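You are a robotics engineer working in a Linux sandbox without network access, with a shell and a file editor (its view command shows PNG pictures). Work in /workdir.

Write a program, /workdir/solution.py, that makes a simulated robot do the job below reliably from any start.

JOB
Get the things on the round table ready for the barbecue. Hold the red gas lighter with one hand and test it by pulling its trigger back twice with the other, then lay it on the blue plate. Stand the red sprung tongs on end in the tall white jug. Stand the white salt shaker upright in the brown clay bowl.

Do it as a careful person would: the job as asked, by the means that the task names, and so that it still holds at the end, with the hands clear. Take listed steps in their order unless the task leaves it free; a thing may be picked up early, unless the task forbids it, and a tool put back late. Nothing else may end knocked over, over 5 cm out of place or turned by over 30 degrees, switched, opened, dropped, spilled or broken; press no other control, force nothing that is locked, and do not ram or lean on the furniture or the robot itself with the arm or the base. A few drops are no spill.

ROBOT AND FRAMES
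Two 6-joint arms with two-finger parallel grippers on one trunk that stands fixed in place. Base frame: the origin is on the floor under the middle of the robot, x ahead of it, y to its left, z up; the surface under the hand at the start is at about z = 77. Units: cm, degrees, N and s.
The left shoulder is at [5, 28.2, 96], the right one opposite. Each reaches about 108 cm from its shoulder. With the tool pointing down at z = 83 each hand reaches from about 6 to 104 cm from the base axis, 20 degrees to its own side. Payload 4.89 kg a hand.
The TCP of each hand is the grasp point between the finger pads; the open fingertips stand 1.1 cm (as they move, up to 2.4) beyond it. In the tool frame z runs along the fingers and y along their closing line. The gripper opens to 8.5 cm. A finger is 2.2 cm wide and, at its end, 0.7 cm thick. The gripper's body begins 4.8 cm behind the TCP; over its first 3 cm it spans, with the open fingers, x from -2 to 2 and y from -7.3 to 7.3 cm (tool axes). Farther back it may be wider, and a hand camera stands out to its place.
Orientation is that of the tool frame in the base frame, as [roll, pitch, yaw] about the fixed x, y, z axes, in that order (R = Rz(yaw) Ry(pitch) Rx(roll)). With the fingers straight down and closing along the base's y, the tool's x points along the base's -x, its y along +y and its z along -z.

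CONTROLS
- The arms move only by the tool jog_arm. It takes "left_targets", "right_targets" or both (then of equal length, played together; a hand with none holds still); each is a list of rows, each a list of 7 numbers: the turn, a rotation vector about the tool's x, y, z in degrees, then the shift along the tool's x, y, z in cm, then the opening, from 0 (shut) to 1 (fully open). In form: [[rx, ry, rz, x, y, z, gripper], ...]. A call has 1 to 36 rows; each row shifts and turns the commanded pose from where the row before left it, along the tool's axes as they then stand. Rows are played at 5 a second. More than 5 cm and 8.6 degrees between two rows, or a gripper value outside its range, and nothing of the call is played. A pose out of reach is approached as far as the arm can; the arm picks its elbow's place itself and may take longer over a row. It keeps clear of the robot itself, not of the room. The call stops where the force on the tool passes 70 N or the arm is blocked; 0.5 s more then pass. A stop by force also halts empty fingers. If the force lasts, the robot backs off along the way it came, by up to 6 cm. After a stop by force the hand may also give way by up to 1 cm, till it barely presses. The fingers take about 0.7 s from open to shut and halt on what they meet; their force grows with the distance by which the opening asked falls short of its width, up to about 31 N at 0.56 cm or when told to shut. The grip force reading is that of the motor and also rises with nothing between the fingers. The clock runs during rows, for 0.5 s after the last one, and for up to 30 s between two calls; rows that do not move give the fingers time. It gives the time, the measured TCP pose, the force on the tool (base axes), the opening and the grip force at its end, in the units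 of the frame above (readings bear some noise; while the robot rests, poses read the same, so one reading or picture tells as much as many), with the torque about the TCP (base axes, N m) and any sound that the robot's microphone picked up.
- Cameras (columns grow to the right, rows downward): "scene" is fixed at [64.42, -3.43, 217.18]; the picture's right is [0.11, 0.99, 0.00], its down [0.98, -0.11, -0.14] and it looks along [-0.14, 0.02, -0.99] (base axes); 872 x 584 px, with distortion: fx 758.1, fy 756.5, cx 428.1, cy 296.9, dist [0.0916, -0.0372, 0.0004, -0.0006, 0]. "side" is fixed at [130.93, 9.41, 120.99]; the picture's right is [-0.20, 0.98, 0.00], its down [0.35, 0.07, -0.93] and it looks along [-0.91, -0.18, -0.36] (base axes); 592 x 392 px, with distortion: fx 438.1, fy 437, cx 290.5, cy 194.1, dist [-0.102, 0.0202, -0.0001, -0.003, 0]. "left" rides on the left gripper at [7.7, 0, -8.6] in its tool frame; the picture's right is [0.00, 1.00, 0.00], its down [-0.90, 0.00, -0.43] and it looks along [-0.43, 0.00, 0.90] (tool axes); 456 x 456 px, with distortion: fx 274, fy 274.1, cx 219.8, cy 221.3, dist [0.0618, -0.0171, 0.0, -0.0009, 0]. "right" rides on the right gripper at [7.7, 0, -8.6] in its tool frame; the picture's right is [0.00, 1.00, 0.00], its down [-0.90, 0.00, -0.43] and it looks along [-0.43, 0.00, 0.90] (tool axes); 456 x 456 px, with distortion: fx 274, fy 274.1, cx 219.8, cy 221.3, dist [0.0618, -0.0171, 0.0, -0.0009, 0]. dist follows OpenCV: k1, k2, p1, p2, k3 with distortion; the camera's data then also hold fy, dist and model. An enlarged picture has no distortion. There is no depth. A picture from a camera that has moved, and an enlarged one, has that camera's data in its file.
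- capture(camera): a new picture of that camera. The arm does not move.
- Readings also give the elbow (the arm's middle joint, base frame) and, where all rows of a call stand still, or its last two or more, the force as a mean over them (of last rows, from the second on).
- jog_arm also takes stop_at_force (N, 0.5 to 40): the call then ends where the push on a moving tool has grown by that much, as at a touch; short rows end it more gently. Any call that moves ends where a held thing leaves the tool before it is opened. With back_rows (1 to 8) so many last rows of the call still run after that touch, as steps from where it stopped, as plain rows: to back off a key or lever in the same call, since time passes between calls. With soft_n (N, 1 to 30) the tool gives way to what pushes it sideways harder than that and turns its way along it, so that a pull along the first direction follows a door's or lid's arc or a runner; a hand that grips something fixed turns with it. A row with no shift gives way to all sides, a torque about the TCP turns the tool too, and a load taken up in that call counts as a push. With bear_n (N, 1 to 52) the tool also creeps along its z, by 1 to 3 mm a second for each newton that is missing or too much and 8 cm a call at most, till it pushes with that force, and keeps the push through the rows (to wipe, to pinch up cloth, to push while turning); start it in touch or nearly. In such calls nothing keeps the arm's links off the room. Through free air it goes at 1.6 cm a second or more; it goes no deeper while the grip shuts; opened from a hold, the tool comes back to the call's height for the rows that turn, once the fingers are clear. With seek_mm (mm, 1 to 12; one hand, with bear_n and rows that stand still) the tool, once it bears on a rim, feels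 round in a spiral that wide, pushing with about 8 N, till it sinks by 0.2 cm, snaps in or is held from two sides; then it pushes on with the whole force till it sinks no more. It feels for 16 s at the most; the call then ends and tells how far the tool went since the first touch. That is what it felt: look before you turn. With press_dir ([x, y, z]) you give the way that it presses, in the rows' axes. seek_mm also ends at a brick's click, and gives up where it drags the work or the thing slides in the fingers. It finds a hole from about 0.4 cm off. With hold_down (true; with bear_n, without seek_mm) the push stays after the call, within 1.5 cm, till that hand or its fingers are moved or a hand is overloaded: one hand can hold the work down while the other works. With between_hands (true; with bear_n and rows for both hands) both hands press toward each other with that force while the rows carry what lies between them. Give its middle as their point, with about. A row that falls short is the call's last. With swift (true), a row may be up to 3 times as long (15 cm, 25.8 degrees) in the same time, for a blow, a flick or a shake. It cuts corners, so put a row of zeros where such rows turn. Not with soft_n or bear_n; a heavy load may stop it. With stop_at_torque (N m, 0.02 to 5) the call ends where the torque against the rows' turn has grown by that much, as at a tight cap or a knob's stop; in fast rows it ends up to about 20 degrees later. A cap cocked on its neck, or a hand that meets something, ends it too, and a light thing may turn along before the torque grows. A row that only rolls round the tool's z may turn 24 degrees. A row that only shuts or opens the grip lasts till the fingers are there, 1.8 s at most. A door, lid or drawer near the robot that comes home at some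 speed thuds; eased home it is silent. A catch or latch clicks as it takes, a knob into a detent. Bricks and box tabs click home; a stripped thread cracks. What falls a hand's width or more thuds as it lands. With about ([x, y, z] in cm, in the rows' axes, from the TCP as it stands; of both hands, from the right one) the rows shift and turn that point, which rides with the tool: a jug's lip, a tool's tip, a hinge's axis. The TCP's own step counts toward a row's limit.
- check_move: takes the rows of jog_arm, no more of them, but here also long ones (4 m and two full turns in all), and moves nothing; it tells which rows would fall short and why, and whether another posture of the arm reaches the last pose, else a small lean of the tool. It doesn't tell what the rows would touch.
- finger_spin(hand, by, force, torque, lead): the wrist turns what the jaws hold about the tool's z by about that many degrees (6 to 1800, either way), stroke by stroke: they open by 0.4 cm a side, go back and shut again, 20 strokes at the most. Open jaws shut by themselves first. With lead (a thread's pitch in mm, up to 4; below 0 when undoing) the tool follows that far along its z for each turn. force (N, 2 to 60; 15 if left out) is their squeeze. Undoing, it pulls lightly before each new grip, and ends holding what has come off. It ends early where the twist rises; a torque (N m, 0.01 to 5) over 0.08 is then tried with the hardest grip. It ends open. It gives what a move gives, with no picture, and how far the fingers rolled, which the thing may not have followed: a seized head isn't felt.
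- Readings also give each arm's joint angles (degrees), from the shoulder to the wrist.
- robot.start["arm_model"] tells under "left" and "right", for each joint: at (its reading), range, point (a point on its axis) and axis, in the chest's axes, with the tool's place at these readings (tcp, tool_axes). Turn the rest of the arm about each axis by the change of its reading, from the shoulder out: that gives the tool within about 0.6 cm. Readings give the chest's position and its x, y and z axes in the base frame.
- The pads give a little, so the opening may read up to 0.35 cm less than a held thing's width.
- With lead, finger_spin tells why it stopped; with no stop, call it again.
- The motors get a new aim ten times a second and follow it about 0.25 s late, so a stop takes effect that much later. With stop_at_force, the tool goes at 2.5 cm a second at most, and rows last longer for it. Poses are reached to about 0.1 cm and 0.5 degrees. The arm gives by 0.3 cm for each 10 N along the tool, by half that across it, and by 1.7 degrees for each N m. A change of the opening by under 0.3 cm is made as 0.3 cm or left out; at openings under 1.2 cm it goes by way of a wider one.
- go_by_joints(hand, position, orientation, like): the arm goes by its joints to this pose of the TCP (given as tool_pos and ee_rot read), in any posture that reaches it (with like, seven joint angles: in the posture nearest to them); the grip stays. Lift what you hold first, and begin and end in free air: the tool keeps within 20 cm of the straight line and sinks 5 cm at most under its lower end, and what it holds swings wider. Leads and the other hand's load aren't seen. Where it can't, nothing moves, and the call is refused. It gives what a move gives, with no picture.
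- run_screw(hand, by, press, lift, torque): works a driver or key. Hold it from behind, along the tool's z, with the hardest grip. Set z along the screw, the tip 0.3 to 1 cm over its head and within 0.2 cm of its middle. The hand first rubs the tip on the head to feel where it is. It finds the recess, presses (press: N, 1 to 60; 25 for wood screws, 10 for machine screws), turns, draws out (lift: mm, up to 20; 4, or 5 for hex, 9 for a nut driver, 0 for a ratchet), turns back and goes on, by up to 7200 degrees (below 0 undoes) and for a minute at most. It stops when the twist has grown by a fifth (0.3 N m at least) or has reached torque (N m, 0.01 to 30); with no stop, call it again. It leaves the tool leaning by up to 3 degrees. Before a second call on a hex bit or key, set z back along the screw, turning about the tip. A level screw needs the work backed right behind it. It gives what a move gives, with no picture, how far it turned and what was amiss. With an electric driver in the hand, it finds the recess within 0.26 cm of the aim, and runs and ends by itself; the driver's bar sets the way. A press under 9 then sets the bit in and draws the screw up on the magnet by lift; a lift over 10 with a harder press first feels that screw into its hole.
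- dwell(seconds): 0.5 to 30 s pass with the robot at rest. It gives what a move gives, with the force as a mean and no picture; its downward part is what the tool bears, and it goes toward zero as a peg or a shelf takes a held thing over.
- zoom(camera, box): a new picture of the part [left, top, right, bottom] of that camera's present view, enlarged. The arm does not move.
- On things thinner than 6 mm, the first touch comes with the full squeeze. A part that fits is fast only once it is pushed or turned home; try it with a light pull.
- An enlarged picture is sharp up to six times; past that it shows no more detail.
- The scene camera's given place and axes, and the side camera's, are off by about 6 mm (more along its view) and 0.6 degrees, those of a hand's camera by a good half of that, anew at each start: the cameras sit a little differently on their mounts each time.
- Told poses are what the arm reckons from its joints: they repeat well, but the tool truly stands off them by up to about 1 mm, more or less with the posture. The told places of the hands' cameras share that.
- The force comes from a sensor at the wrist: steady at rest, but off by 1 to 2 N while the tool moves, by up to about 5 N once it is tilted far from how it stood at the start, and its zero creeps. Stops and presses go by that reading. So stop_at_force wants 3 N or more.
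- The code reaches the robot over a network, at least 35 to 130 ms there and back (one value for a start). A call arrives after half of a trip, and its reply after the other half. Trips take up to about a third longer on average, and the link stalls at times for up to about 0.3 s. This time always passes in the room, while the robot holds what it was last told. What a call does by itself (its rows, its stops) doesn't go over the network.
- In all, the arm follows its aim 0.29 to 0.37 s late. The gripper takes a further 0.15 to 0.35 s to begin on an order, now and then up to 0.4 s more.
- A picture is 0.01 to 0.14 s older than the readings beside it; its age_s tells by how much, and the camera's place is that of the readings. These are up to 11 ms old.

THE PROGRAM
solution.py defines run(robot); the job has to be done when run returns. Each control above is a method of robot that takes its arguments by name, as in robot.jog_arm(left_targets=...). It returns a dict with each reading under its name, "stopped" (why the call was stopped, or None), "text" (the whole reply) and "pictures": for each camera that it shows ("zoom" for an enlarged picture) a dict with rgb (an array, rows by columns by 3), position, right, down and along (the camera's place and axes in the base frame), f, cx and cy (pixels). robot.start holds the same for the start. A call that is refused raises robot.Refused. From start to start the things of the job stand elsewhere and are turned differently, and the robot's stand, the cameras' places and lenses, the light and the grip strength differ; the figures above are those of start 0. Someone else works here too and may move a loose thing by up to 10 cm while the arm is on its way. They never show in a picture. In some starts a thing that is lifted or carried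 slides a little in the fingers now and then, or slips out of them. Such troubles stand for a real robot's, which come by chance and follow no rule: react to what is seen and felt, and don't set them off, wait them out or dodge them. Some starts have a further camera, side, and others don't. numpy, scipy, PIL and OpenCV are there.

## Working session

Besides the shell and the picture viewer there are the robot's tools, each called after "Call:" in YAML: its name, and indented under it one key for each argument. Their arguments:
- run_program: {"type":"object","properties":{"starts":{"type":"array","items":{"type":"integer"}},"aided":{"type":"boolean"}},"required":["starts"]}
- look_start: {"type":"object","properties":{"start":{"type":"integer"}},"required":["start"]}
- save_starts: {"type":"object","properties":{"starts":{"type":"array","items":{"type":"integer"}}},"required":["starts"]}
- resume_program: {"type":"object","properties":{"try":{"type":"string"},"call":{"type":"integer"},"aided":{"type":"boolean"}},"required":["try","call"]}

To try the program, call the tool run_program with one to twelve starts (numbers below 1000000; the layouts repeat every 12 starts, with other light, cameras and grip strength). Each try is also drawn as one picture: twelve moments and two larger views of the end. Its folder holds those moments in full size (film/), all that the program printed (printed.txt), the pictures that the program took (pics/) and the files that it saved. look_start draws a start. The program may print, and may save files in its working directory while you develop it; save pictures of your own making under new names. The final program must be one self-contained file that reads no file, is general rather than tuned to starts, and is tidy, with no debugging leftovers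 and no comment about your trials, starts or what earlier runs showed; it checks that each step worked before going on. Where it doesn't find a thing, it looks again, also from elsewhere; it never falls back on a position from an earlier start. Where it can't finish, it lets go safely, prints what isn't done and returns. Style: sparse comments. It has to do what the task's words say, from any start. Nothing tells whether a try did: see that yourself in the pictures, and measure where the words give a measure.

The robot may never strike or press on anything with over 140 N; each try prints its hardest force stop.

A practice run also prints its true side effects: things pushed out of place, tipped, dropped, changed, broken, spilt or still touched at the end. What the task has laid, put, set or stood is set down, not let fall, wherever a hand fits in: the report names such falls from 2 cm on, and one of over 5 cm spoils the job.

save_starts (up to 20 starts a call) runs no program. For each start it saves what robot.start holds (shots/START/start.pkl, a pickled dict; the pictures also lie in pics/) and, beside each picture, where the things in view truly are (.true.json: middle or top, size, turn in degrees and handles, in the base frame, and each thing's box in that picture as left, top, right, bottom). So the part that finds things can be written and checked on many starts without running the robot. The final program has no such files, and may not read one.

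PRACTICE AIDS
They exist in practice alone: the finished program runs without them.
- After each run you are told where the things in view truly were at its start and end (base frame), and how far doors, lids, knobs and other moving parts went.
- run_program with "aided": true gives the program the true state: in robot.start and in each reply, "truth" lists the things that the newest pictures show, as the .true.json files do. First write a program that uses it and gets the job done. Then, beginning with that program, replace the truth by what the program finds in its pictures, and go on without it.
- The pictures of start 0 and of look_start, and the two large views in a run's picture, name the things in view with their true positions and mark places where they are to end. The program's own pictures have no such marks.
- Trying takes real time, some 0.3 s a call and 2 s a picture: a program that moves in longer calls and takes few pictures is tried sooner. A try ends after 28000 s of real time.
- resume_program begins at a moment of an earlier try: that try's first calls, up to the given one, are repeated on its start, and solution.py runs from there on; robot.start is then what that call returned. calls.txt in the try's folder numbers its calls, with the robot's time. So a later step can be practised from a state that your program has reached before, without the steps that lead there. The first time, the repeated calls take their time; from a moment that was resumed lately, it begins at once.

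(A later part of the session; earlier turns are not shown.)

```bash
cd /workdir && ls -la . src dev runs | head -100 && cat src/geom.py
```

```text
.:
total 44
drwxr-xr-x  8 agent agent  4096 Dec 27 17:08 .
drwxr-xr-x 22 root  root   4096 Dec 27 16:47 ..
drwxr-xr-x  3 agent agent  4096 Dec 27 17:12 dev
drwxr-xr-x  2 agent agent  4096 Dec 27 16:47 pics
drwxr-xr-x 20 agent agent  4096 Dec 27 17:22 runs
drwxr-xr-x 22 agent agent  4096 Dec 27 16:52 shots
-rw-r--r--  1 agent agent 10130 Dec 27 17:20 solution.py
drwxr-xr-x  2 agent agent  4096 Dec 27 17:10 src
drwxr-xr-x  3 agent agent  4096 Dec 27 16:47 start0

dev:
total 16692
drwxr-xr-x 3 agent agent    4096 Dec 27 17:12 .
drwxr-xr-x 8 agent agent    4096 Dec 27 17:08 ..
drwxr-xr-x 2 agent agent    4096 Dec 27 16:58 __pycache__
-rw-r--r-- 1 agent agent 4345725 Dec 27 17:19 a.png
-rw-r--r-- 1 agent agent   10130 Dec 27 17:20 aided1.py
-rw-r--r-- 1 agent agent 2901754 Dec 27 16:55 b.png
-rw-r--r-- 1 agent agent    3341 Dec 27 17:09 lib0.py
-rw-r--r-- 1 agent agent 3275162 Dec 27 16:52 m0.png
-rw-r--r-- 1 agent agent 3264058 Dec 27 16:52 m1.png
-rw-r--r-- 1 agent agent 3249721 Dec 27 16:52 m2.png
-rw-r--r-- 1 agent agent     548 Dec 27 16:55 mo.py
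-rw-r--r-- 1 agent agent     800 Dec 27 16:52 mont.py
-rw-r--r-- 1 agent agent    1204 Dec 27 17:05 rect.py
-rw-r--r-- 1 agent agent    1163 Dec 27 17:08 t1.py
-rw-r--r-- 1 agent agent     598 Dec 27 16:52 tr.py

runs:
total 80
drwxr-xr-x 20 agent agent 4096 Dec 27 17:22 .
drwxr-xr-x  8 agent agent 4096 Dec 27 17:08 ..
drwxr-xr-x  4 agent agent 4096 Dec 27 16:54 002_start0
drwxr-xr-x  4 agent agent 4096 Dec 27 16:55 003_start0
drwxr-xr-x  4 agent agent 4096 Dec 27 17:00 004_start0
drwxr-xr-x  4 agent agent 4096 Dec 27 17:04 005_start0
drwxr-xr-x  4 agent agent 4096 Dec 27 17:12 006_start0
drwxr-xr-x  4 agent agent 4096 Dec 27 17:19 007_start0
drwxr-xr-x  4 agent agent 4096 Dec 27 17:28 008_start1
drwxr-xr-x  4 agent agent 4096 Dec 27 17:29 008_start10
drwxr-xr-x  4 agent agent 4096 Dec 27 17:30 008_start11
drwxr-xr-x  4 agent agent 4096 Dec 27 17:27 008_start12
drwxr-xr-x  4 agent agent 4096 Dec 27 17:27 008_start2
drwxr-xr-x  4 agent agent 4096 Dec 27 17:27 008_start3
drwxr-xr-x  4 agent agent 4096 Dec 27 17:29 008_start4
drwxr-xr-x  4 agent agent 4096 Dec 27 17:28 008_start5
drwxr-xr-x  4 agent agent 4096 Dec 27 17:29 008_start6
drwxr-xr-x  4 agent agent 4096 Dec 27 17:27 008_start7
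drwxr-xr-x  4 agent agent 4096 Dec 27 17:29 008_start8
drwxr-xr-x  4 agent agent 4096 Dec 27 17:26 008_start9

src:
total 28
drwxr-xr-x 2 agent agent 4096 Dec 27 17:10 .
drwxr-xr-x 8 agent agent 4096 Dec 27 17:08 ..
-rw-r--r-- 1 agent agent 9748 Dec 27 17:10 body.py
-rw-r--r-- 1 agent agent 6850 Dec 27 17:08 geom.py
"""Barbecue table: test the lighter and lay it on the plate, stand the tongs in the jug, the salt in the bowl.

Units are cm, degrees and N. Poses are 4 x 4 matrices in the base frame.
"""
import itertools

import cv2
import numpy as np
from scipy.optimize import minimize
from scipy.spatial.transform import Rotation

TABLE = 77.0
HANDS = ("right", "left")
OTHER = {"right": "left", "left": "right"}
FULL_OPEN = 8.5


# ---------------------------------------------------------------- poses

def shift(x=0.0, y=0.0, z=0.0):
    T = np.eye(4)
    T[:3, 3] = x, y, z
    return T


def turn(axis, degrees):
    i = "xyz".index(axis)
    j, k = (i + 1) % 3, (i + 2) % 3
    c, s = np.cos(np.radians(degrees)), np.sin(np.radians(degrees))
    T = np.eye(4)
    T[j, j], T[j, k], T[k, j], T[k, k] = c, -s, s, c
    return T


def inverse(T):
    return np.linalg.inv(T)


def apply(T, points):
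    return np.asarray(points, float) @ T[:3, :3].T + T[:3, 3]


def on_table(x, y, yaw=0.0):
    return shift(x, y, TABLE) @ turn("z", yaw)


def heading(T):
    return np.degrees(np.arctan2(T[1, 0], T[0, 0]))


def apart(A, B):
    """Distance and angle between two poses."""
    cos = (np.trace(A[:3, :3].T @ B[:3, :3]) - 1) / 2
    return np.linalg.norm(A[:3, 3] - B[:3, 3]), np.degrees(np.arccos(np.clip(cos, -1, 1)))


def straight(A, B, step=4.0, angle=7.5):
    """Poses along the straight way from A to B, without A."""
    d, a = apart(A, B)
    n = int(max(1, np.ceil(d / step), np.ceil(a / angle)))
    vec = Rotation.from_matrix(A[:3, :3].T @ B[:3, :3]).as_rotvec()
    parts = np.arange(1, n + 1)[:, None] / n
    out = np.tile(np.eye(4), (n, 1, 1))
    out[:, :3, :3] = A[:3, :3] @ Rotation.from_rotvec(parts * vec).as_matrix()
    out[:, :3, 3] = A[:3, 3] + parts * (B[:3, 3] - A[:3, 3])
    return list(out)


def pointing(lean, camera_ahead=False):
    """Tool pointing down and leaning toward +x, with its camera on the -x side unless ahead."""
    return turn("y", 180 - lean) @ turn("z", 180 * camera_ahead)


def chain(a, b, radius, n):
    return [(*p, radius) for p in np.linspace(a, b, n)]


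def moved(T, spheres):
    return np.column_stack([apply(T, spheres[:, :3]), spheres[:, 3]])


def sphere_gap(a, b):
    return (np.linalg.norm(a[:, None, :3] - b[None, :, :3], axis=2) - a[:, None, 3] - b[None, :, 3]).min()


def post_gap(spheres, posts):
    """Least gap between spheres (x, y, z, r) and upright cylinders (x, y, top, r)."""
    if not len(posts):
        return np.inf
    side = np.hypot(spheres[:, None, 0] - posts[:, 0], spheres[:, None, 1] - posts[:, 1]) - posts[:, 3]
    above = spheres[:, None, 2] - posts[:, 2]
    gap = np.hypot(np.maximum(side, 0), np.maximum(above, 0)) + np.minimum(np.maximum(side, above), 0)
    return (gap - spheres[:, None, 3]).min()


# ---------------------------------------------------------------- the robot's build

UPPER_ARM, FOREARM, WRIST_OFFSET, WRIST, HAND_LENGTH = 42.5, 39.2, 13.4, 10.0, 24.2
JOINT_RANGE = np.array([[-170, 170], [-95, 112], [4, 164], [-66, 273], [10, 170], [-175, 175]])
STAND = np.array([(0, y, 80, 18) for y in range(-45, 46, 10)] + [(-4, 0, 200, 5)], float)
FINGER_SPHERES = 12


def finger_reach(opening):
    return np.interp(opening, [2.6, 4.3, 6.0, 8.5], [2.4, 2.2, 1.9, 1.1])


def hand_spheres(opening):
    tip, y = finger_reach(opening), opening / 2
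    knuckle = np.array([0, 4.7 + 0.12 * opening, tip - 9.0 - 0.13 * opening])
    pads = [(x, s * (y + out), tip - back, r) for s in (-1, 1) for x in (-0.5, 0.5)
            for out, back, r in ((0.35, 0.6, 0.6), (0.65, 1.9, 0.75), (0.7, 3.2, 0.8))]
    links = [p for s in (-1, 1) for p in chain((0, s * (y + 1.4), tip - 5.3), knuckle * (1, s, 1), 1.9, 3)]
    body = chain((0, -2, -7), (0, 2, -7), 2.3, 3) + chain((0, 0, -11.7), (0, 0, -26), 4.1, 6)
    box = [(-4.4, y, z, 1.5) for y in (-0.7, 0.7) for z in (-9.3, -11.3)]
    camera = [(8.3, 0, -10.3, 2.3), (5.3, 0, -12.2, 1.2)]
    return np.array(pads + links + body + box + camera)


class Arm:
    """Kinematics of one arm, elbow up; the left arm is the right one's mirror image."""

    def __init__(self, hand, start):
        self.mirror = np.array([1, 1 if hand == "right" else -1, 1])
        self.base = np.add(start["chest position"], start["arm_model"][hand]["point"][0])

    def joints(self, T):
        x, y, z = T[:3, :3].T * self.mirror * self.mirror[:, None]
        w = (T[:3, 3] - self.base) * self.mirror - HAND_LENGTH * z
        radius = np.hypot(w[0], w[1])
        if radius < WRIST_OFFSET + 6:
            return None
        pan = np.arctan2(w[1], w[0]) - np.arcsin(WRIST_OFFSET / radius)
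        ahead, inward = np.array([np.cos(pan), np.sin(pan), 0]), np.array([-np.sin(pan), np.cos(pan), 0])
        pitch = np.arctan2(z @ ahead, -z[2])
        link = np.cos(pitch) * ahead + (0, 0, np.sin(pitch))
        w = w - WRIST * link
        cos = ((w @ ahead) ** 2 + w[2] ** 2 - UPPER_ARM ** 2 - FOREARM ** 2) / (2 * UPPER_ARM * FOREARM)
        if abs(cos) > 1:
            return None
        elbow = np.arccos(cos)
        lift = np.arctan2(w @ ahead, w[2]) - np.arctan2(FOREARM * np.sin(elbow), UPPER_ARM + FOREARM * cos)
        roll = np.arctan2(link @ y, -link @ x)
        return np.degrees([pan, lift, elbow, lift + elbow + pitch, np.arccos(z @ inward), roll])

    def frames(self, q):
        shoulder = turn("z", q[0]) @ turn("y", q[1])
        elbow = shoulder @ shift(z=UPPER_ARM) @ turn("y", q[2])
        wrist = elbow @ shift(z=FOREARM) @ turn("y", -q[3]) @ shift(y=WRIST_OFFSET)
        tool = wrist @ shift(x=WRIST) @ turn("x", 90 - q[4]) @ pointing(0) @ turn("z", q[5]) @ shift(z=HAND_LENGTH)
        flip = np.diag([*self.mirror, 1])
        return [shift(*self.base) @ flip @ T for T in (shoulder, elbow, wrist, tool @ flip)]

    def pose(self, q):
        return self.frames(q)[3]

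    LINKS = [np.array(chain((0, 2, 0), (0, 15, 0), 6.5, 3) + chain((0, 13.8, 7), (0, 13.8, 36), 5.2, 8)),
             np.array(chain((0, 2, 0), (0, 15, 0), 6.3, 4) + chain((0, 0.7, 6), (0, 0.7, 34), 4.1, 9)),
             np.array(chain((0, -14.5, 0), (0, -3, 0), 4.4, 4) + chain((-2, 0, 0), (7, 0, 0), 4.4, 4))]

    def spheres(self, q):
        """Upper arm, forearm and wrist."""
        return [moved(T, link) for T, link in zip(self.frames(q), self.LINKS)]

    @staticmethod
    def slack(q):
        """Room to the joints' ends, 4 degrees counting as 1 cm."""
        return min((q - JOINT_RANGE[:, 0]).min(), (JOINT_RANGE[:, 1] - q).min()) / 4

    def by_joints(self, A, B):
        qa, qb = self.joints(A), self.joints(B)
        if qa is None or qb is None:
            return None
        fine = [self.pose(q) for q in np.linspace(qa, qb, 9)]
        n = max(len(straight(a, b, 1, 2)) for a, b in zip(fine, fine[1:])) * 8 // 4 + 1
        return [self.pose(q) for q in np.linspace(qa, qb, n + 1)[1:]]
```

```bash
cd /workdir && cat src/body.py
```

```text
# ---------------------------------------------------------------- the things

TRIGGER = np.array([2.05, 0, 2.93])
TONGS_LENGTH, TONGS_SPREAD = 24.8, 3.3
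JUG_FLOOR, JUG_HEIGHT, JUG_RADIUS = 0.4, 16.0, 5.1
BOWL_FLOOR, BOWL_HEIGHT, BOWL_RADIUS = 0.8, 6.1, 7.3
PLATE_HEIGHT, PLATE_RADIUS = 2.3, 10.9
SHAKER_HEIGHT = 7.7


def ring(radius, top, thickness, n):
    return [(radius * np.cos(a), radius * np.sin(a), top, thickness) for a in np.arange(n) * 2 * np.pi / n]


# Lighter: x from the middle of its body along the wand. Tongs: x from the hinge to the tips.
SPHERES = {
    "lighter": np.array(chain((-3.3, 0, 1.1), (3.3, 0, 1.1), 1.5, 5) + chain((5.5, 0, 1.1), (13.5, 0, 1.1), 0.7, 7)),
    "tongs": np.array([p for s in (-1, 1) for p in chain((-1, 0, 1.5), (24, s * TONGS_SPREAD, 1.5), 1.0, 15)]),
    "salt": np.array(chain((0, 0, 1.8), (0, 0, 6.0), 1.9, 4)),
}
SPHERES["pepper"] = SPHERES["salt"]
POSTS = {
    "plate": np.array(ring(10.2, PLATE_HEIGHT, 0.9, 40) + [(0, 0, 0.8, 10)]),
    "bowl": np.array(ring(6.9, BOWL_HEIGHT, 0.7, 36) + ring(5.6, 3.3, 0.8, 20) + [(0, 0, 1, 5)]),
    "jug": np.array(ring(4.7, JUG_HEIGHT, 0.6, 28) + chain((6, 0, 14), (8.7, 0, 14), 1.0, 3)),
}


def posts_of(name, T):
    if name in POSTS:
        return moved(T, POSTS[name])
    spheres = moved(T, SPHERES[name])
    spheres[:, 2] += spheres[:, 3]
    return spheres


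# ---------------------------------------------------------------- moving

AMPLE = 2.5


class Setback(Exception):
    """A step went otherwise than planned; the scene has to be looked at afresh."""


class Body:
    """The two arms, what they hold and what they must keep clear of."""

    def __init__(self, robot):
        self.robot, self.now = robot, robot.start
        self.arms = {hand: Arm(hand, robot.start) for hand in HANDS}
        self.asked = dict.fromkeys(HANDS, FULL_OPEN)
        self.loads = {}
        self.things = {}
        self.clutter = np.zeros((0, 4))

    def pose(self, hand):
        T = shift(*self.now[hand + "_tool_pos"])
        T[:3, :3] = Rotation.from_euler("xyz", self.now[hand + "_ee_rot"], degrees=True).as_matrix()
        return T

    def opening(self, hand):
        return self.now[hand + "_opening"]

    def spheres(self, hand, T=None):
        if T is None:
            T, q = self.pose(hand), np.delete(self.now[hand + "_joint angles"], 2)
        else:
            q = self.arms[hand].joints(T)
        parts = self.arms[hand].spheres(q) + [moved(T, hand_spheres(self.opening(hand)))]
        if hand in self.loads:
            name, grasp = self.loads[hand]
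            parts.append(moved(T @ inverse(grasp), SPHERES[name]))
        return np.vstack(parts)

    def gauge(self, hand, opening=None, skip=(), load=True, other=None, extra=()):
        """A function that tells how much room, in cm, the arm has at a pose."""
        arm, held = self.arms[hand], [name for name, _ in self.loads.values()]
        shape = hand_spheres(self.opening(hand) if opening is None else opening)
        cargo = np.zeros((0, 4))
        if load and hand in self.loads:
            name, grasp = self.loads[hand]
            cargo = moved(inverse(grasp), SPHERES[name])
        posts = np.vstack([STAND, *extra] + [posts_of(name, T) for name, T in self.things.items()
                                             if name not in skip and name not in held])
        other = self.spheres(OTHER[hand]) if other is None else other

        def room(T):
            q = arm.joints(T)
            if q is None:
                return -np.inf
            upper, fore, wrist = arm.spheres(q)
            tool = moved(T, np.vstack([shape, cargo]))
            every = np.vstack([tool, upper[3:], fore, wrist])
            low = every[:, 2] - every[:, 3] - TABLE
            low[:FINGER_SPHERES] += AMPLE
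            near = every[low < posts[len(STAND):, 2].max(initial=TABLE) - TABLE + 2 * AMPLE + 2]
            return min(arm.slack(q), low.min(), 80 - (abs(every[:, 1]) + every[:, 3]).max(),
                       post_gap(every, STAND), post_gap(near, posts) if len(near) else np.inf,
                       sphere_gap(every, other), sphere_gap(tool, upper), sphere_gap(tool, fore[:-2]) + 1,
                       max(post_gap(every, self.clutter) + 1, 0.6))
        return room

    def within_reach(self, hand, T):
        """The pose, drawn toward the arm's base as far as the elbow needs."""
        arm = self.arms[hand]
        inward = (arm.base - T[:3, 3]) * (1, 1, 0)
        for distance in np.arange(0, 40, 0.5):
            drawn = shift(*inward * distance / np.linalg.norm(inward)) @ T
            q = arm.joints(drawn)
            if q is not None and q[2] > 14:
                return drawn
        return T

    def ways(self, hand, start, goal):
        """Ways from start to goal, the low and direct ones first."""
        arm = self.arms[hand]

        def raised(T, z):
            return self.within_reach(hand, shift(z=z - T[2, 3]) @ T) if z > T[2, 3] else T

        low = min(start[2, 3], goal[2, 3])
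        stops = [[start, goal]]
        stops += [[raised(start, z), raised(goal, z)] for z in low + np.array([3, 6, 10, 15, 21, 28, 36, 45])]
        random = np.random.default_rng(0)
        for _ in range(40):
            a, b = (raised(T, low + random.uniform(0, 35)) for T in (start, goal))
            qa, qb = arm.joints(a), arm.joints(b)
            if qa is not None and qb is not None:
                q = qa + (qb - qa) * random.uniform(0, 1, 6) + random.uniform(-1, 1, 6) * (25, 25, 20, 20, 20, 0)
                stops.append([a, arm.pose(q), b])
        for points in stops:
            for link in (straight, arm.by_joints):
                legs = [link(a, b) for a, b in zip(points, points[1:])]
                if all(legs):
                    yield (straight(start, points[0]) if points[0] is not start else []) + sum(legs, []) + \
                        (straight(points[-1], goal) if points[-1] is not goal else [])

    def route(self, hand, goal):
        room, start, arm = self.gauge(hand), self.pose(hand), self.arms[hand]
        at_start, at_goal = room(start), room(goal)
        if at_goal < 0:
            return None
        upright = None
        if hand in self.loads and self.loads[hand][0] == "salt":
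            upright = inverse(self.loads[hand][1])[:3, 2]
            least = min(start[2, :3] @ upright, goal[2, :3] @ upright) - 0.1
        best, best_path = -np.inf, None
        for path in self.ways(hand, start, goal):
            worst, last = np.inf, arm.joints(start)
            for T in path:
                q = arm.joints(T)
                if q is None or (last is not None and abs(q - last).max() > 30) or worst <= best:
                    break
                if upright is not None and T[2, :3] @ upright < least:
                    break
                need = min(AMPLE, at_start + 0.1 * sum(apart(T, start)), at_goal + 0.1 * sum(apart(T, goal)))
                worst, last = min(worst, room(T) - need), q
            else:
                if worst > best:
                    best, best_path = worst, path
                if best > -0.3:
                    break
        return best_path if best > -1.8 else None

    def play(self, hand, path, **options):
        """Move through the poses; tells why the arm stopped short, if it did."""
        for first in range(0, len(path), 36):
            rows, last = [], self.pose(hand)
            for T in path[first:first + 36]:
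                for part in straight(last, T, 4.9, 8.5):
                    step, last = inverse(last) @ part, part
                    vec = Rotation.from_matrix(step[:3, :3]).as_rotvec(degrees=True)
                    rows.append([*map(float, vec), *map(float, step[:3, 3]), self.asked[hand] / FULL_OPEN])
            for i in range(0, len(rows), 36):
                self.now = self.robot.jog_arm(**{hand + "_targets": rows[i:i + 36]}, **options)
                self.check_loads()
                if self.now["stopped"]:
                    return self.now["stopped"]
        return None

    def check_loads(self):
        for hand, (name, _) in list(self.loads.items()):
            if self.opening(hand) < EMPTY[name]:
                del self.loads[hand]
                self.things.pop(name, None)
                raise Setback(f"the {name} slipped out of the {hand} hand")

    def follow(self, hand, path):
        stopped = self.play(hand, path)
        if stopped:
            raise Setback(f"the {hand} arm was held up: {stopped}")
        distance, angle = apart(self.pose(hand), path[-1])
        if distance > 1.5 or angle > 6:
            raise Setback(f"the {hand} arm fell short of its aim")

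    def slide(self, hand, goal, step=3.0):
        self.follow(hand, straight(self.pose(hand), goal, step))

    def go(self, hand, goal):
        distance, angle = apart(self.pose(hand), goal)
        if distance < 0.3 and angle < 1.5:
            return
        path = self.route(hand, goal)
        if path is None:
            raise Setback(f"no clear way for the {hand} arm")
        self.follow(hand, path)

    def feel(self, hand, goal, force=4.0, step=0.25):
        """Move slowly toward the goal; tells whether something was touched on the way."""
        return bool(self.play(hand, straight(self.pose(hand), goal, step), stop_at_force=force))

    def grip(self, hand, opening):
        self.asked[hand] = float(opening)
        self.now = self.robot.jog_arm(**{hand + "_targets": [[0, 0, 0, 0, 0, 0, self.asked[hand] / FULL_OPEN]]})

    def rest_pose(self, hand):
        return shift(38, self.arms[hand].base[1], 114) @ pointing(0)

    def park(self, hand):
        self.go(hand, self.rest_pose(hand))


EMPTY = {"lighter": 1.2, "tongs": 0.3, "salt": 1.5}
```

```bash
cd /workdir && cat dev/aided1.py
```

```text
import sys; sys.path.insert(0,'/workdir/dev')
exec(open('/workdir/src/geom.py').read()); exec(open('/workdir/src/body.py').read())
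import pickle
NAMES={'gas lighter':'lighter','tongs':'tongs','salt shaker':'salt','pepper shaker':'pepper','enamel plate':'plate','clay bowl':'bowl','jug':'jug'}
class Spy:
    def __init__(s,robot):
        s.r=robot;s.start=robot.start;s.Refused=robot.Refused;s.truth={};s.n=0;s.body=None;s.note(robot.start,'start')
    def note(s,r,what):
        for t in r.get('truth') or []:
            if 'centre' in t:
                n=t['name'];old=s.truth.get(n)
                held=[l[0] for l in s.body.loads.values()] if getattr(s,'body',None) else []
                if old and n in NAMES and NAMES[n] not in held and np.linalg.norm(np.subtract(old['centre'],t['centre']))>0.25:
                    print('   ** MOVED',n,old['centre'],old['yaw'],'->',t['centre'],t['yaw'],t['tilt'],'call',s.n,what,r.get('left_tool_pos'),r.get('right_tool_pos'))
                s.truth[n]=t
                if n in NAMES and NAMES[n] in held and 'left_tool_pos' in r:
                    h=[h for h in s.body.loads if s.body.loads[h][0]==NAMES[n]][0]
                    T=shift(*r[h+'_tool_pos']);T[:3,:3]=Rotation.from_euler('xyz',r[h+'_ee_rot'],degrees=True).as_matrix()
                    print('   in hand',n,apply(inverse(T),t['centre']).round(2),'tilt',t['tilt'],'z',t['foot_top_z'],'open',r[h+'_opening'],r[h+'_gripper_force'],'F',r[h+'_force'],'t',r['time_s'],'call',s.n)
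        if r.get('heard'): print('   heard',r['heard'],'call',s.n)
        if r.get('stopped'): print('   stopped:',r['stopped'][:110])
    def __getattr__(s,k):
        f=getattr(s.r,k)
        def g(**kw):
            r=f(**kw);s.n+=1;s.note(r,k)
            if k in('capture','zoom'):
                c=dict(list(r['pictures'].values())[0]);c['png']=cv2.imencode('.png',c.pop('rgb'))[1]
                b=s.body;rec=dict(kind=k,camera=kw['camera'],pic=c,truth={n:dict(t) for n,t in s.truth.items()},seen=[t['name'] for t in r.get('truth') or []],call=s.n,
                    now={a:v for a,v in b.now.items() if a not in('pictures','truth','text')},loads=dict(b.loads),tag=getattr(b,'tag',''))
                with open('data.pkl','ab') as fh: pickle.dump(rec,fh)
            return r
        return g
def true_pose(t):
    n=NAMES[t['name']];T=on_table(*t['centre'][:2],t['yaw'])
    return T@shift({'lighter':-4.75,'tongs':-11.4,'jug':-2.15}.get(n,0),-1.55*(n=='tongs'))
BACK=9
def low_grasp(x,lean,ahead): return shift(x,0,0.3+1.1*np.sin(np.radians(lean)))@pointing(lean,ahead)@shift(z=-2.4)
GRASPS={'lighter':[(abs(l-30)/40,low_grasp(-0.6,l,False),5.2) for l in (30,20,10,0)],
 'tongs':[(abs(l-25)/40,low_grasp(7,l,a),5.8) for l in (5,15,25,35,45) for a in (False,True)],
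 'salt':[(l/60,turn('z',y)@shift(z=5.2)@pointing(l,a)@shift(z=-0.8),6.5) for l in (0,15,30,40,47,54) for a in (False,True) for y in range(0,360,10)]}
RISE={'lighter':4,'tongs':18,'salt':8}
class Job(Body):
    def refresh(s):
        for n,t in s.robot.truth.items():
            if n in NAMES and (t['tilt']<12 or n!='tongs'): s.things[NAMES[n]]=true_pose(t)
    def look(s,hand,P,d=28):
        room=s.gauge(hand);az=np.degrees(np.arctan2(*(P-s.arms[hand].base)[1::-1]))
        c=[(l/20+abs(a)/60,shift(*P)@turn('z',az+a)@pointing(l)@shift(z=-d)) for l in (0,15,30,45,60) for a in (0,-30,30)]
        T=max(c,key=lambda e:min(room(e[1]),AMPLE)-e[0]/3)[1]
        s.go(hand,T);s.robot.capture(camera=hand);s.refresh()
    def goals(s,name):
        if name=='lighter': return [shift(*s.things['plate'][:2,3],TABLE+1.4)@turn('z',y)@shift(-4.5) for y in range(0,360,15)]
        if name=='tongs': return [shift(*s.things['jug'][:2,3],TABLE+JUG_FLOOR)@turn('z',y)@shift(1.1)@turn('y',82)@shift(-TONGS_LENGTH,0,-1.5) for y in range(0,360,10)]
        return [shift(*s.things['bowl'][:2,3],TABLE+0.5)@turn('z',y) for y in range(0,360,10)]
    def best_goal(s,hand,name,grasp,opening,q0):
        room=s.gauge(hand,opening,skip=(name,),load=False,other=s.spheres(OTHER[hand],s.rest_pose(OTHER[hand])));best=(-np.inf,None)
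        for G in s.goals(name):
            T=G@grasp;m=min(AMPLE,room(T))
            if m<=best[0]: continue
            m=min(m,room(shift(z=RISE[name])@T),room(T@shift(z=-6)))-abs(s.arms[hand].joints(T)-q0)[3:].sum()/300
            if m>best[0]: best=(m,T)
        return best
    def plan(s,name):
        picks=[]
        for hand in HANDS:
            other=s.spheres(OTHER[hand],s.rest_pose(OTHER[hand]))
            room=s.gauge(hand,GRASPS[name][0][2],skip=(name,),other=other)
            for cost,g,o in GRASPS[name]:
                T=s.things[name]@g;m=min(AMPLE,room(T))
                if m>0: picks.append((min(m,room(T@shift(z=-BACK)),room(T@shift(z=-BACK/2))),cost+np.linalg.norm(T[:2,3]-s.arms[hand].base[:2])/200,hand,g,o))
        picks.sort(key=lambda p:p[1]-p[0]);best=(-np.inf,)
        for m,cost,hand,g,o in picks[:60]:
            if m-cost<=best[0]: break
            v,T=s.best_goal(hand,name,g,o,s.arms[hand].joints(s.things[name]@g))
            if min(m,v)-cost>best[0]: best=(min(m,v)-cost,hand,g,o,m,v)
        print('plan',name,best[1],'lean',np.degrees(np.arccos(-best[2][2,2])).round(),'margins',np.round(best[4:],2),s.arms[best[1]].joints(s.things[name]@best[2]).round())
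        return best[1:4]
    def pick(s,name):
        for attempt in range(4):
            hand,g,o=s.plan(name);s.park(OTHER[hand])
            s.look(hand,apply(s.things[name],{'tongs':(11,0,1.5),'lighter':(0,0,2),'salt':(0,0,5)}[name]))
            hand,g,o=s.plan(name);s.park(OTHER[hand]);s.grip(hand,o);T=s.things[name]@g
            s.go(hand,T@shift(z=-BACK));s.robot.capture(camera=hand);s.refresh()
            if apart(T,s.things[name]@g)[0]>0.5: continue
            s.slide(hand,T@shift(z=-4.5));s.robot.capture(camera=hand);s.refresh()
            if apart(T,s.things[name]@g)[0]>0.5: s.slide(hand,T@shift(z=-BACK));continue
            s.feel(hand,T,5,0.4);s.grip(hand,0);print('width',s.opening(hand))
            s.loads[hand]=(name,inverse(s.things[name])@s.pose(hand));s.grip(hand,0);s.robot.capture(camera=hand)
            s.slide(hand,s.within_reach(hand,shift(z=4)@s.pose(hand)),1.5)
            return hand,o
    def place(s,hand,name,o):
        for i in range(3):
            s.refresh();g=s.loads[hand][1]
            v,T=s.best_goal(hand,name,g,o,s.arms[hand].joints(s.pose(hand)));print('goal',round(v,2),s.arms[hand].joints(T).round())
            before=s.goals(name)[0];s.go(hand,shift(z=RISE[name])@T);s.robot.capture(camera=hand);s.robot.capture(camera='scene');s.refresh()
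            if apart(before,s.goals(name)[0])[0]<.3:break
        s.slide(hand,shift(z=2)@T,1.5)
        hit=s.feel(hand,shift(z=-2.5)@T,3.5,.2);print('touch',hit,'at',round(s.pose(hand)[2,3]-T[2,3],2))
        s.robot.capture(camera=hand)
        del s.loads[hand];s.grip(hand,o);T=s.pose(hand)
        s.slide(hand,T@shift(z=-7),1.5);s.robot.capture(camera=hand);s.refresh()
        s.things.pop(name,None)
        if name=='tongs': s.things['tongs']=T@inverse(g)
        s.slide(hand,s.within_reach(hand,shift(z=6)@s.pose(hand)))
        s.look(hand,(T@inverse(g))[:3,3],26 if name!='tongs' else 16)
        s.park(hand)
    def test(s,hand):
        g=s.loads[hand][1];poker=OTHER[hand];s.grip(poker,0)
        def poke(lean): return shift(*TRIGGER)@shift(0.35)@pointing(-lean,True)@shift(-1.1,0,-2.4)
        holder=moved(g,hand_spheres(2.6))
        lean=next(l for l in range(10,70,5) if sphere_gap(moved(shift(z=-.5)@poke(l),hand_spheres(0))[FINGER_SPHERES:],holder)>1.5);P=poke(lean)
        best=(-np.inf,);room=s.gauge(hand);side=90*s.arms[hand].mirror[1]
        for x,y,z,yaw in itertools.product((42,52,62),(0,-10,10),(86,92,100),(0,-25,25)):
            L=shift(x,y,z)@turn('z',side+yaw);cost=(z-86)/15+abs(yaw)/100+np.hypot(*(L-s.pose(hand))[:2,3])/60
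            m=min(AMPLE,room(L@g))
            if m-cost<=best[0]: continue
            r2=s.gauge(poker,other=np.vstack(s.arms[hand].spheres(s.arms[hand].joints(L@g))))
            m=min(m,r2(L@P),r2(L@shift(z=8)@P))
            if m-cost>best[0]: best=(m-cost,L,m)
        L=best[1];print('station',L[:3,3],heading(L).round(),'lean',lean,best[2])
        s.go(hand,L@g);L=s.pose(hand)@inverse(g)
        s.go(poker,L@shift(z=9)@P@shift(z=-3));s.robot.capture(camera=poker);s.robot.capture(camera=hand)
        print('trigger',apply(inverse(L),s.robot.truth['lighter trigger']['centre']).round(2))
        s.slide(poker,L@shift(z=3)@P);s.robot.capture(camera=poker)
        for i in range(2):
            s.slide(poker,L@shift(z=1)@P,1)
            hit=s.feel(poker,L@shift(z=-1.5)@P,5.5,.1)
            print('press',hit,apply(inverse(L),apply(s.pose(poker)@inverse(P),(0,0,0))).round(2),s.now.get('heard'),s.now[poker+'_force'],s.robot.truth['lighter trigger']['now'])
        s.slide(poker,L@shift(z=9)@P@shift(z=-3));s.park(poker);s.grip(poker,FULL_OPEN)
def run(robot):
    spy=Spy(robot);j=Job(spy);spy.body=j;j.refresh()
    for h in HANDS:j.park(h)
    spy.capture(camera='scene');j.refresh()
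    if 'jug' not in j.things: j.look('left',np.array([90,10,90.]))
    for name in ('lighter','tongs','salt'):
        for k in range(3):
            try:
                if name=='tongs':
                    h=min(HANDS,key=lambda h:np.linalg.norm(j.things['jug'][:3,3]-j.arms[h].base));j.look(h,j.things['jug'][:3,3]+(0,0,16),22)
                if name=='salt': j.look(j.plan(name)[0],j.things['bowl'][:3,3]+(0,0,6),26)
                hand,o=j.pick(name)
                if name=='lighter': j.test(hand)
                j.place(hand,name,o);break
            except Setback as e:
                print('SETBACK',e)
                if j.loads: return
                for h in HANDS:j.slide(h,j.within_reach(h,shift(z=5)@j.pose(h)))
                for h in HANDS:j.park(h)
                spy.capture(camera='scene');j.refresh();t=spy.truth[[k for k in NAMES if NAMES[k]==name][0]];print(t)
                if t['tilt']>12: break
    spy.capture(camera='scene')
    for n in ('gas lighter','tongs','salt shaker'): print('END',spy.truth[n])
```

```bash
cd /workdir && cat dev/lib0.py dev/rect.py dev/mo.py && cat shots/4/pics/*scene*.true.json | python3 -m json.tool | tr -d ' \n' | head -c 4000; ls shots/4 shots/4/pics
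```

```text
import numpy as np, cv2
from scipy.spatial.transform import Rotation as Rot
def pose_of(r,h):
    return np.array(r[h+'_tool_pos'],float), Rot.from_euler('xyz',r[h+'_ee_rot'],degrees=True).as_matrix()
def frame(z,x):
    z=np.array(z,float);z/=np.linalg.norm(z);x=np.array(x,float);x=x-z*(x@z);x/=np.linalg.norm(x)
    return np.column_stack([x,np.cross(z,x),z])
def rows_between(p0,R0,p1,R1,g,step=4.0,turn=8.0,n=None):
    rv=Rot.from_matrix(R0.T@R1).as_rotvec()
    if n is None: n=int(max(1,np.ceil(np.linalg.norm(p1-p0)/step),np.ceil(np.degrees(np.linalg.norm(rv))/turn)))
    rows=[];R=R0
    for i in range(n):
        rows.append([*np.degrees(rv/n),*(R.T@(p1-p0)/n),g]);R=R@Rot.from_rotvec(rv/n).as_matrix()
    return [[float(v) for v in r] for r in rows]
class Bot:
    def __init__(s,robot):
        s.robot=robot;s.r=robot.start;s.g={'left':1.,'right':1.}
    def pose(s,h): return pose_of(s.r,h)
    def move(s,h,p,R=None,g=None,step=4.0,turn=8.0,**kw):
        p0,R0=s.pose(h)
        if R is None:R=R0
        if g is not None: s.g[h]=g
        rows=rows_between(p0,R0,np.array(p,float),R,s.g[h],step,turn)
        for i in range(0,len(rows),36):
            s.r=s.robot.jog_arm(**{h+'_targets':rows[i:i+36]},**kw)
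            if s.r['stopped']: print('STOP',s.r['stopped']);break
        p1,R1=s.pose(h)
        print('move',h,np.round(p,2),'err',np.round(p1-p,2),round(np.degrees(Rot.from_matrix(R1.T@R).magnitude()),2),'F',s.r[h+'_force'],'open',s.r[h+'_opening'],s.r[h+'_gripper_force'],'t',s.r['time_s'],'q',s.r[h+'_joint angles'])
        return s.r
    def grip(s,h,g,n=1):
        s.g[h]=g
        s.r=s.robot.jog_arm(**{h+'_targets':[[0,0,0,0,0,0,g]]*n})
        print('grip',h,g,'open',s.r[h+'_opening'],s.r[h+'_gripper_force'],'F',s.r[h+'_force'],'t',s.r['time_s'],s.r['stopped'])
        return s.r
def project(c,P):
    P=np.atleast_2d(P)-c['position'];z=P@c['along'];x=P@c['right']/z;y=P@c['down']/z
    if 'dist' in c and c['dist'] is not None:
        k1,k2,p1,p2,k3=c['dist'];r2=x*x+y*y;k=1+k1*r2+k2*r2*r2+k3*r2**3
        x,y=x*k+2*p1*x*y+p2*(r2+2*x*x),y*k+p1*(r2+2*y*y)+2*p2*x*y
    return np.stack([c['cx']+c['f']*x,c['cy']+c.get('fy',c['f'])*y],-1)
def thing(truth,name):
    ts=truth['things'] if isinstance(truth,dict) else truth
    for t in ts:
        if t['name']==name and 'centre' in t: return t
DOWN=frame([0,0,-1],[-1,0,0])
def ik(h,p,R):
    s=1 if h=='right' else -1
    M=np.array([1,s,1.]);z=R[:,2]*M;x=R[:,0]*M
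    w=p*M-24.2*z-[6,-42,96]
    j0=np.arctan2(w[1],w[0])-np.arcsin(13.4/np.hypot(w[0],w[1]))
    e=np.array([np.cos(j0),np.sin(j0),0]);n=np.array([-np.sin(j0),np.cos(j0),0])
    j5=np.arccos(z@n);d=np.cross(z,n);d/=np.linalg.norm(d)
    w1=w-10*d;a,b=w1@e,w1[2]
    j3=np.arccos((a*a+b*b-42.5**2-39.2**2)/(2*42.5*39.2))
    j1=np.arctan2(a,b)-np.arctan2(39.2*np.sin(j3),42.5+39.2*np.cos(j3))
    j4=j1+j3+np.arctan2(d[2],d@e)
    j6=np.arctan2(np.cross(-d,x)@z,-d@x)
    return np.degrees([j0,j1,0,j3,j4,j5,j6]).round(1)
def ray(c,uv):
    K=np.array([[c['f'],0,c['cx']],[0,c.get('fy',c['f']),c['cy']],[0,0,1]])
    n=cv2.undistortPoints(np.array(uv,float).reshape(-1,1,2),K,np.array(c.get('dist',[0,0,0,0,0]),float)).reshape(-1,2)
    return n[:,:1]*c['right']+n[:,1:]*c['down']+c['along']
def back(c,uv,z):
    d=ray(c,uv);return c['position']+d*((z-c['position'][2])/d[:,2:])
import json,sys,cv2,numpy as np
sys.path.insert(0,'/workdir/dev')
from lib0 import project
def loadpic(f):
    c=json.load(open(f[:-4]+'.json'));c={k:(np.array(v) if isinstance(v,list) else v) for k,v in c.items()};c['rgb']=cv2.imread(f)[...,::-1].copy();return c
def rect(c,O,a,b,ra,rb,k=24,gamma=.55,grid=True):
    A,B=np.meshgrid(np.arange(ra[0],ra[1],1/k),np.arange(rb[0],rb[1],1/k))
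    P=np.array(O)+A[...,None]*np.array(a)+B[...,None]*np.array(b)
    uv=project(c,P.reshape(-1,3)).reshape(*A.shape,2).astype(np.float32)
    im=cv2.remap(c['rgb'],uv[...,0],uv[...,1],cv2.INTER_CUBIC)
    im=(255*(im/255.)**gamma).astype(np.uint8)
    if grid:
        o=im.copy()
        for v in range(int(np.ceil(ra[0])),int(ra[1])+1):
            if v%2==0: x=int((v-ra[0])*k);cv2.line(o,(x,0),(x,9999),(0,255,0),1);cv2.putText(im,str(v),(x+2,12),0,.4,(255,255,0),1);cv2.putText(o,str(v),(x+2,12),0,.4,(255,255,0),1)
        for v in range(int(np.ceil(rb[0])),int(rb[1])+1):
            if v%2==0: y=int((v-rb[0])*k);cv2.line(o,(0,y),(9999,y),(0,255,0),1);cv2.putText(im,str(v),(2,y-2),0,.4,(255,255,0),1);cv2.putText(o,str(v),(2,y-2),0,.4,(255,255,0),1)
        im=cv2.addWeighted(im,.7,o,.3,0)
    return im
import sys,cv2,numpy as np
out=sys.argv[1];cols=int(sys.argv[2]);W=int(sys.argv[3]);fs=sys.argv[4:]
ims=[]
for f in fs:
    i=cv2.imread(f);k=W/i.shape[1];i=cv2.resize(i,None,fx=k,fy=k,interpolation=cv2.INTER_AREA if k<1 else cv2.INTER_CUBIC)
    cv2.putText(i,f.split('/')[-1][:-4],(4,16),0,.5,(0,255,255),1);ims.append(i)
h=max(i.shape[0] for i in ims);rows=(len(ims)+cols-1)//cols
M=np.zeros((rows*h,cols*W,3),np.uint8)
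for k,i in enumerate(ims): M[(k//cols)*h:(k//cols)*h+i.shape[0],(k%cols)*W:(k%cols)*W+i.shape[1]]=i[:,:W]
cv2.imwrite(out,M)
{"time_s":0.0,"things":[{"name":"gaslighter","centre":[41.6,-5.0,78.1],"size":[18.5,2.6,2.2],"yaw":25.0,"tilt":0,"foot_top_z":[77.0,79.2],"box":[356,208,413,248]},{"name":"lightertrigger","centre":[39.1,-6.1,79.6],"moves":"slides","axis":[0.0,0.0,-1.0],"now":-0.0,"shut_open":[0.0,0.4],"box":[374,220,379,225]},{"name":"enamelplate","centre":[49.4,-24.7,78.1],"size":[22.4,21.3,2.3],"yaw":56.0,"tilt":0,"foot_top_z":[77.0,79.3],"box":[296,247,378,327]},{"name":"tongs","centre":[68.4,-9.6,78.5],"size":[26.9,4.5,3.0],"yaw":-33.0,"tilt":0,"foot_top_z":[77.0,80.0],"handles":[[64.9,-9.2,78.5]],"box":[412,264,427,365]},{"name":"jug","top":[98.9,2.2,77.4],"size":[7.3,7.3],"yaw":47.0},{"name":"saltshaker","centre":[99.1,-49.4,80.8],"size":[3.8,3.7,7.7],"yaw":-107.0,"tilt":0,"foot_top_z":[77.0,84.7],"box":[337,494,357,518]},{"name":"claybowl","centre":[91.7,-28.1,80.1],"size":[15.2,14.5,6.1],"yaw":-110.0,"tilt":0,"foot_top_z":[77.0,83.1],"box":[375,398,436,463]}]}shots/4:
pics
start.pkl

shots/4/pics:
000_left.json
000_left.png
000_left.true.json
000_right.json
000_right.png
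000_right.true.json
000_scene.json
000_scene.png
000_scene.true.json
000_side.json
000_side.png
000_side.true.json
```

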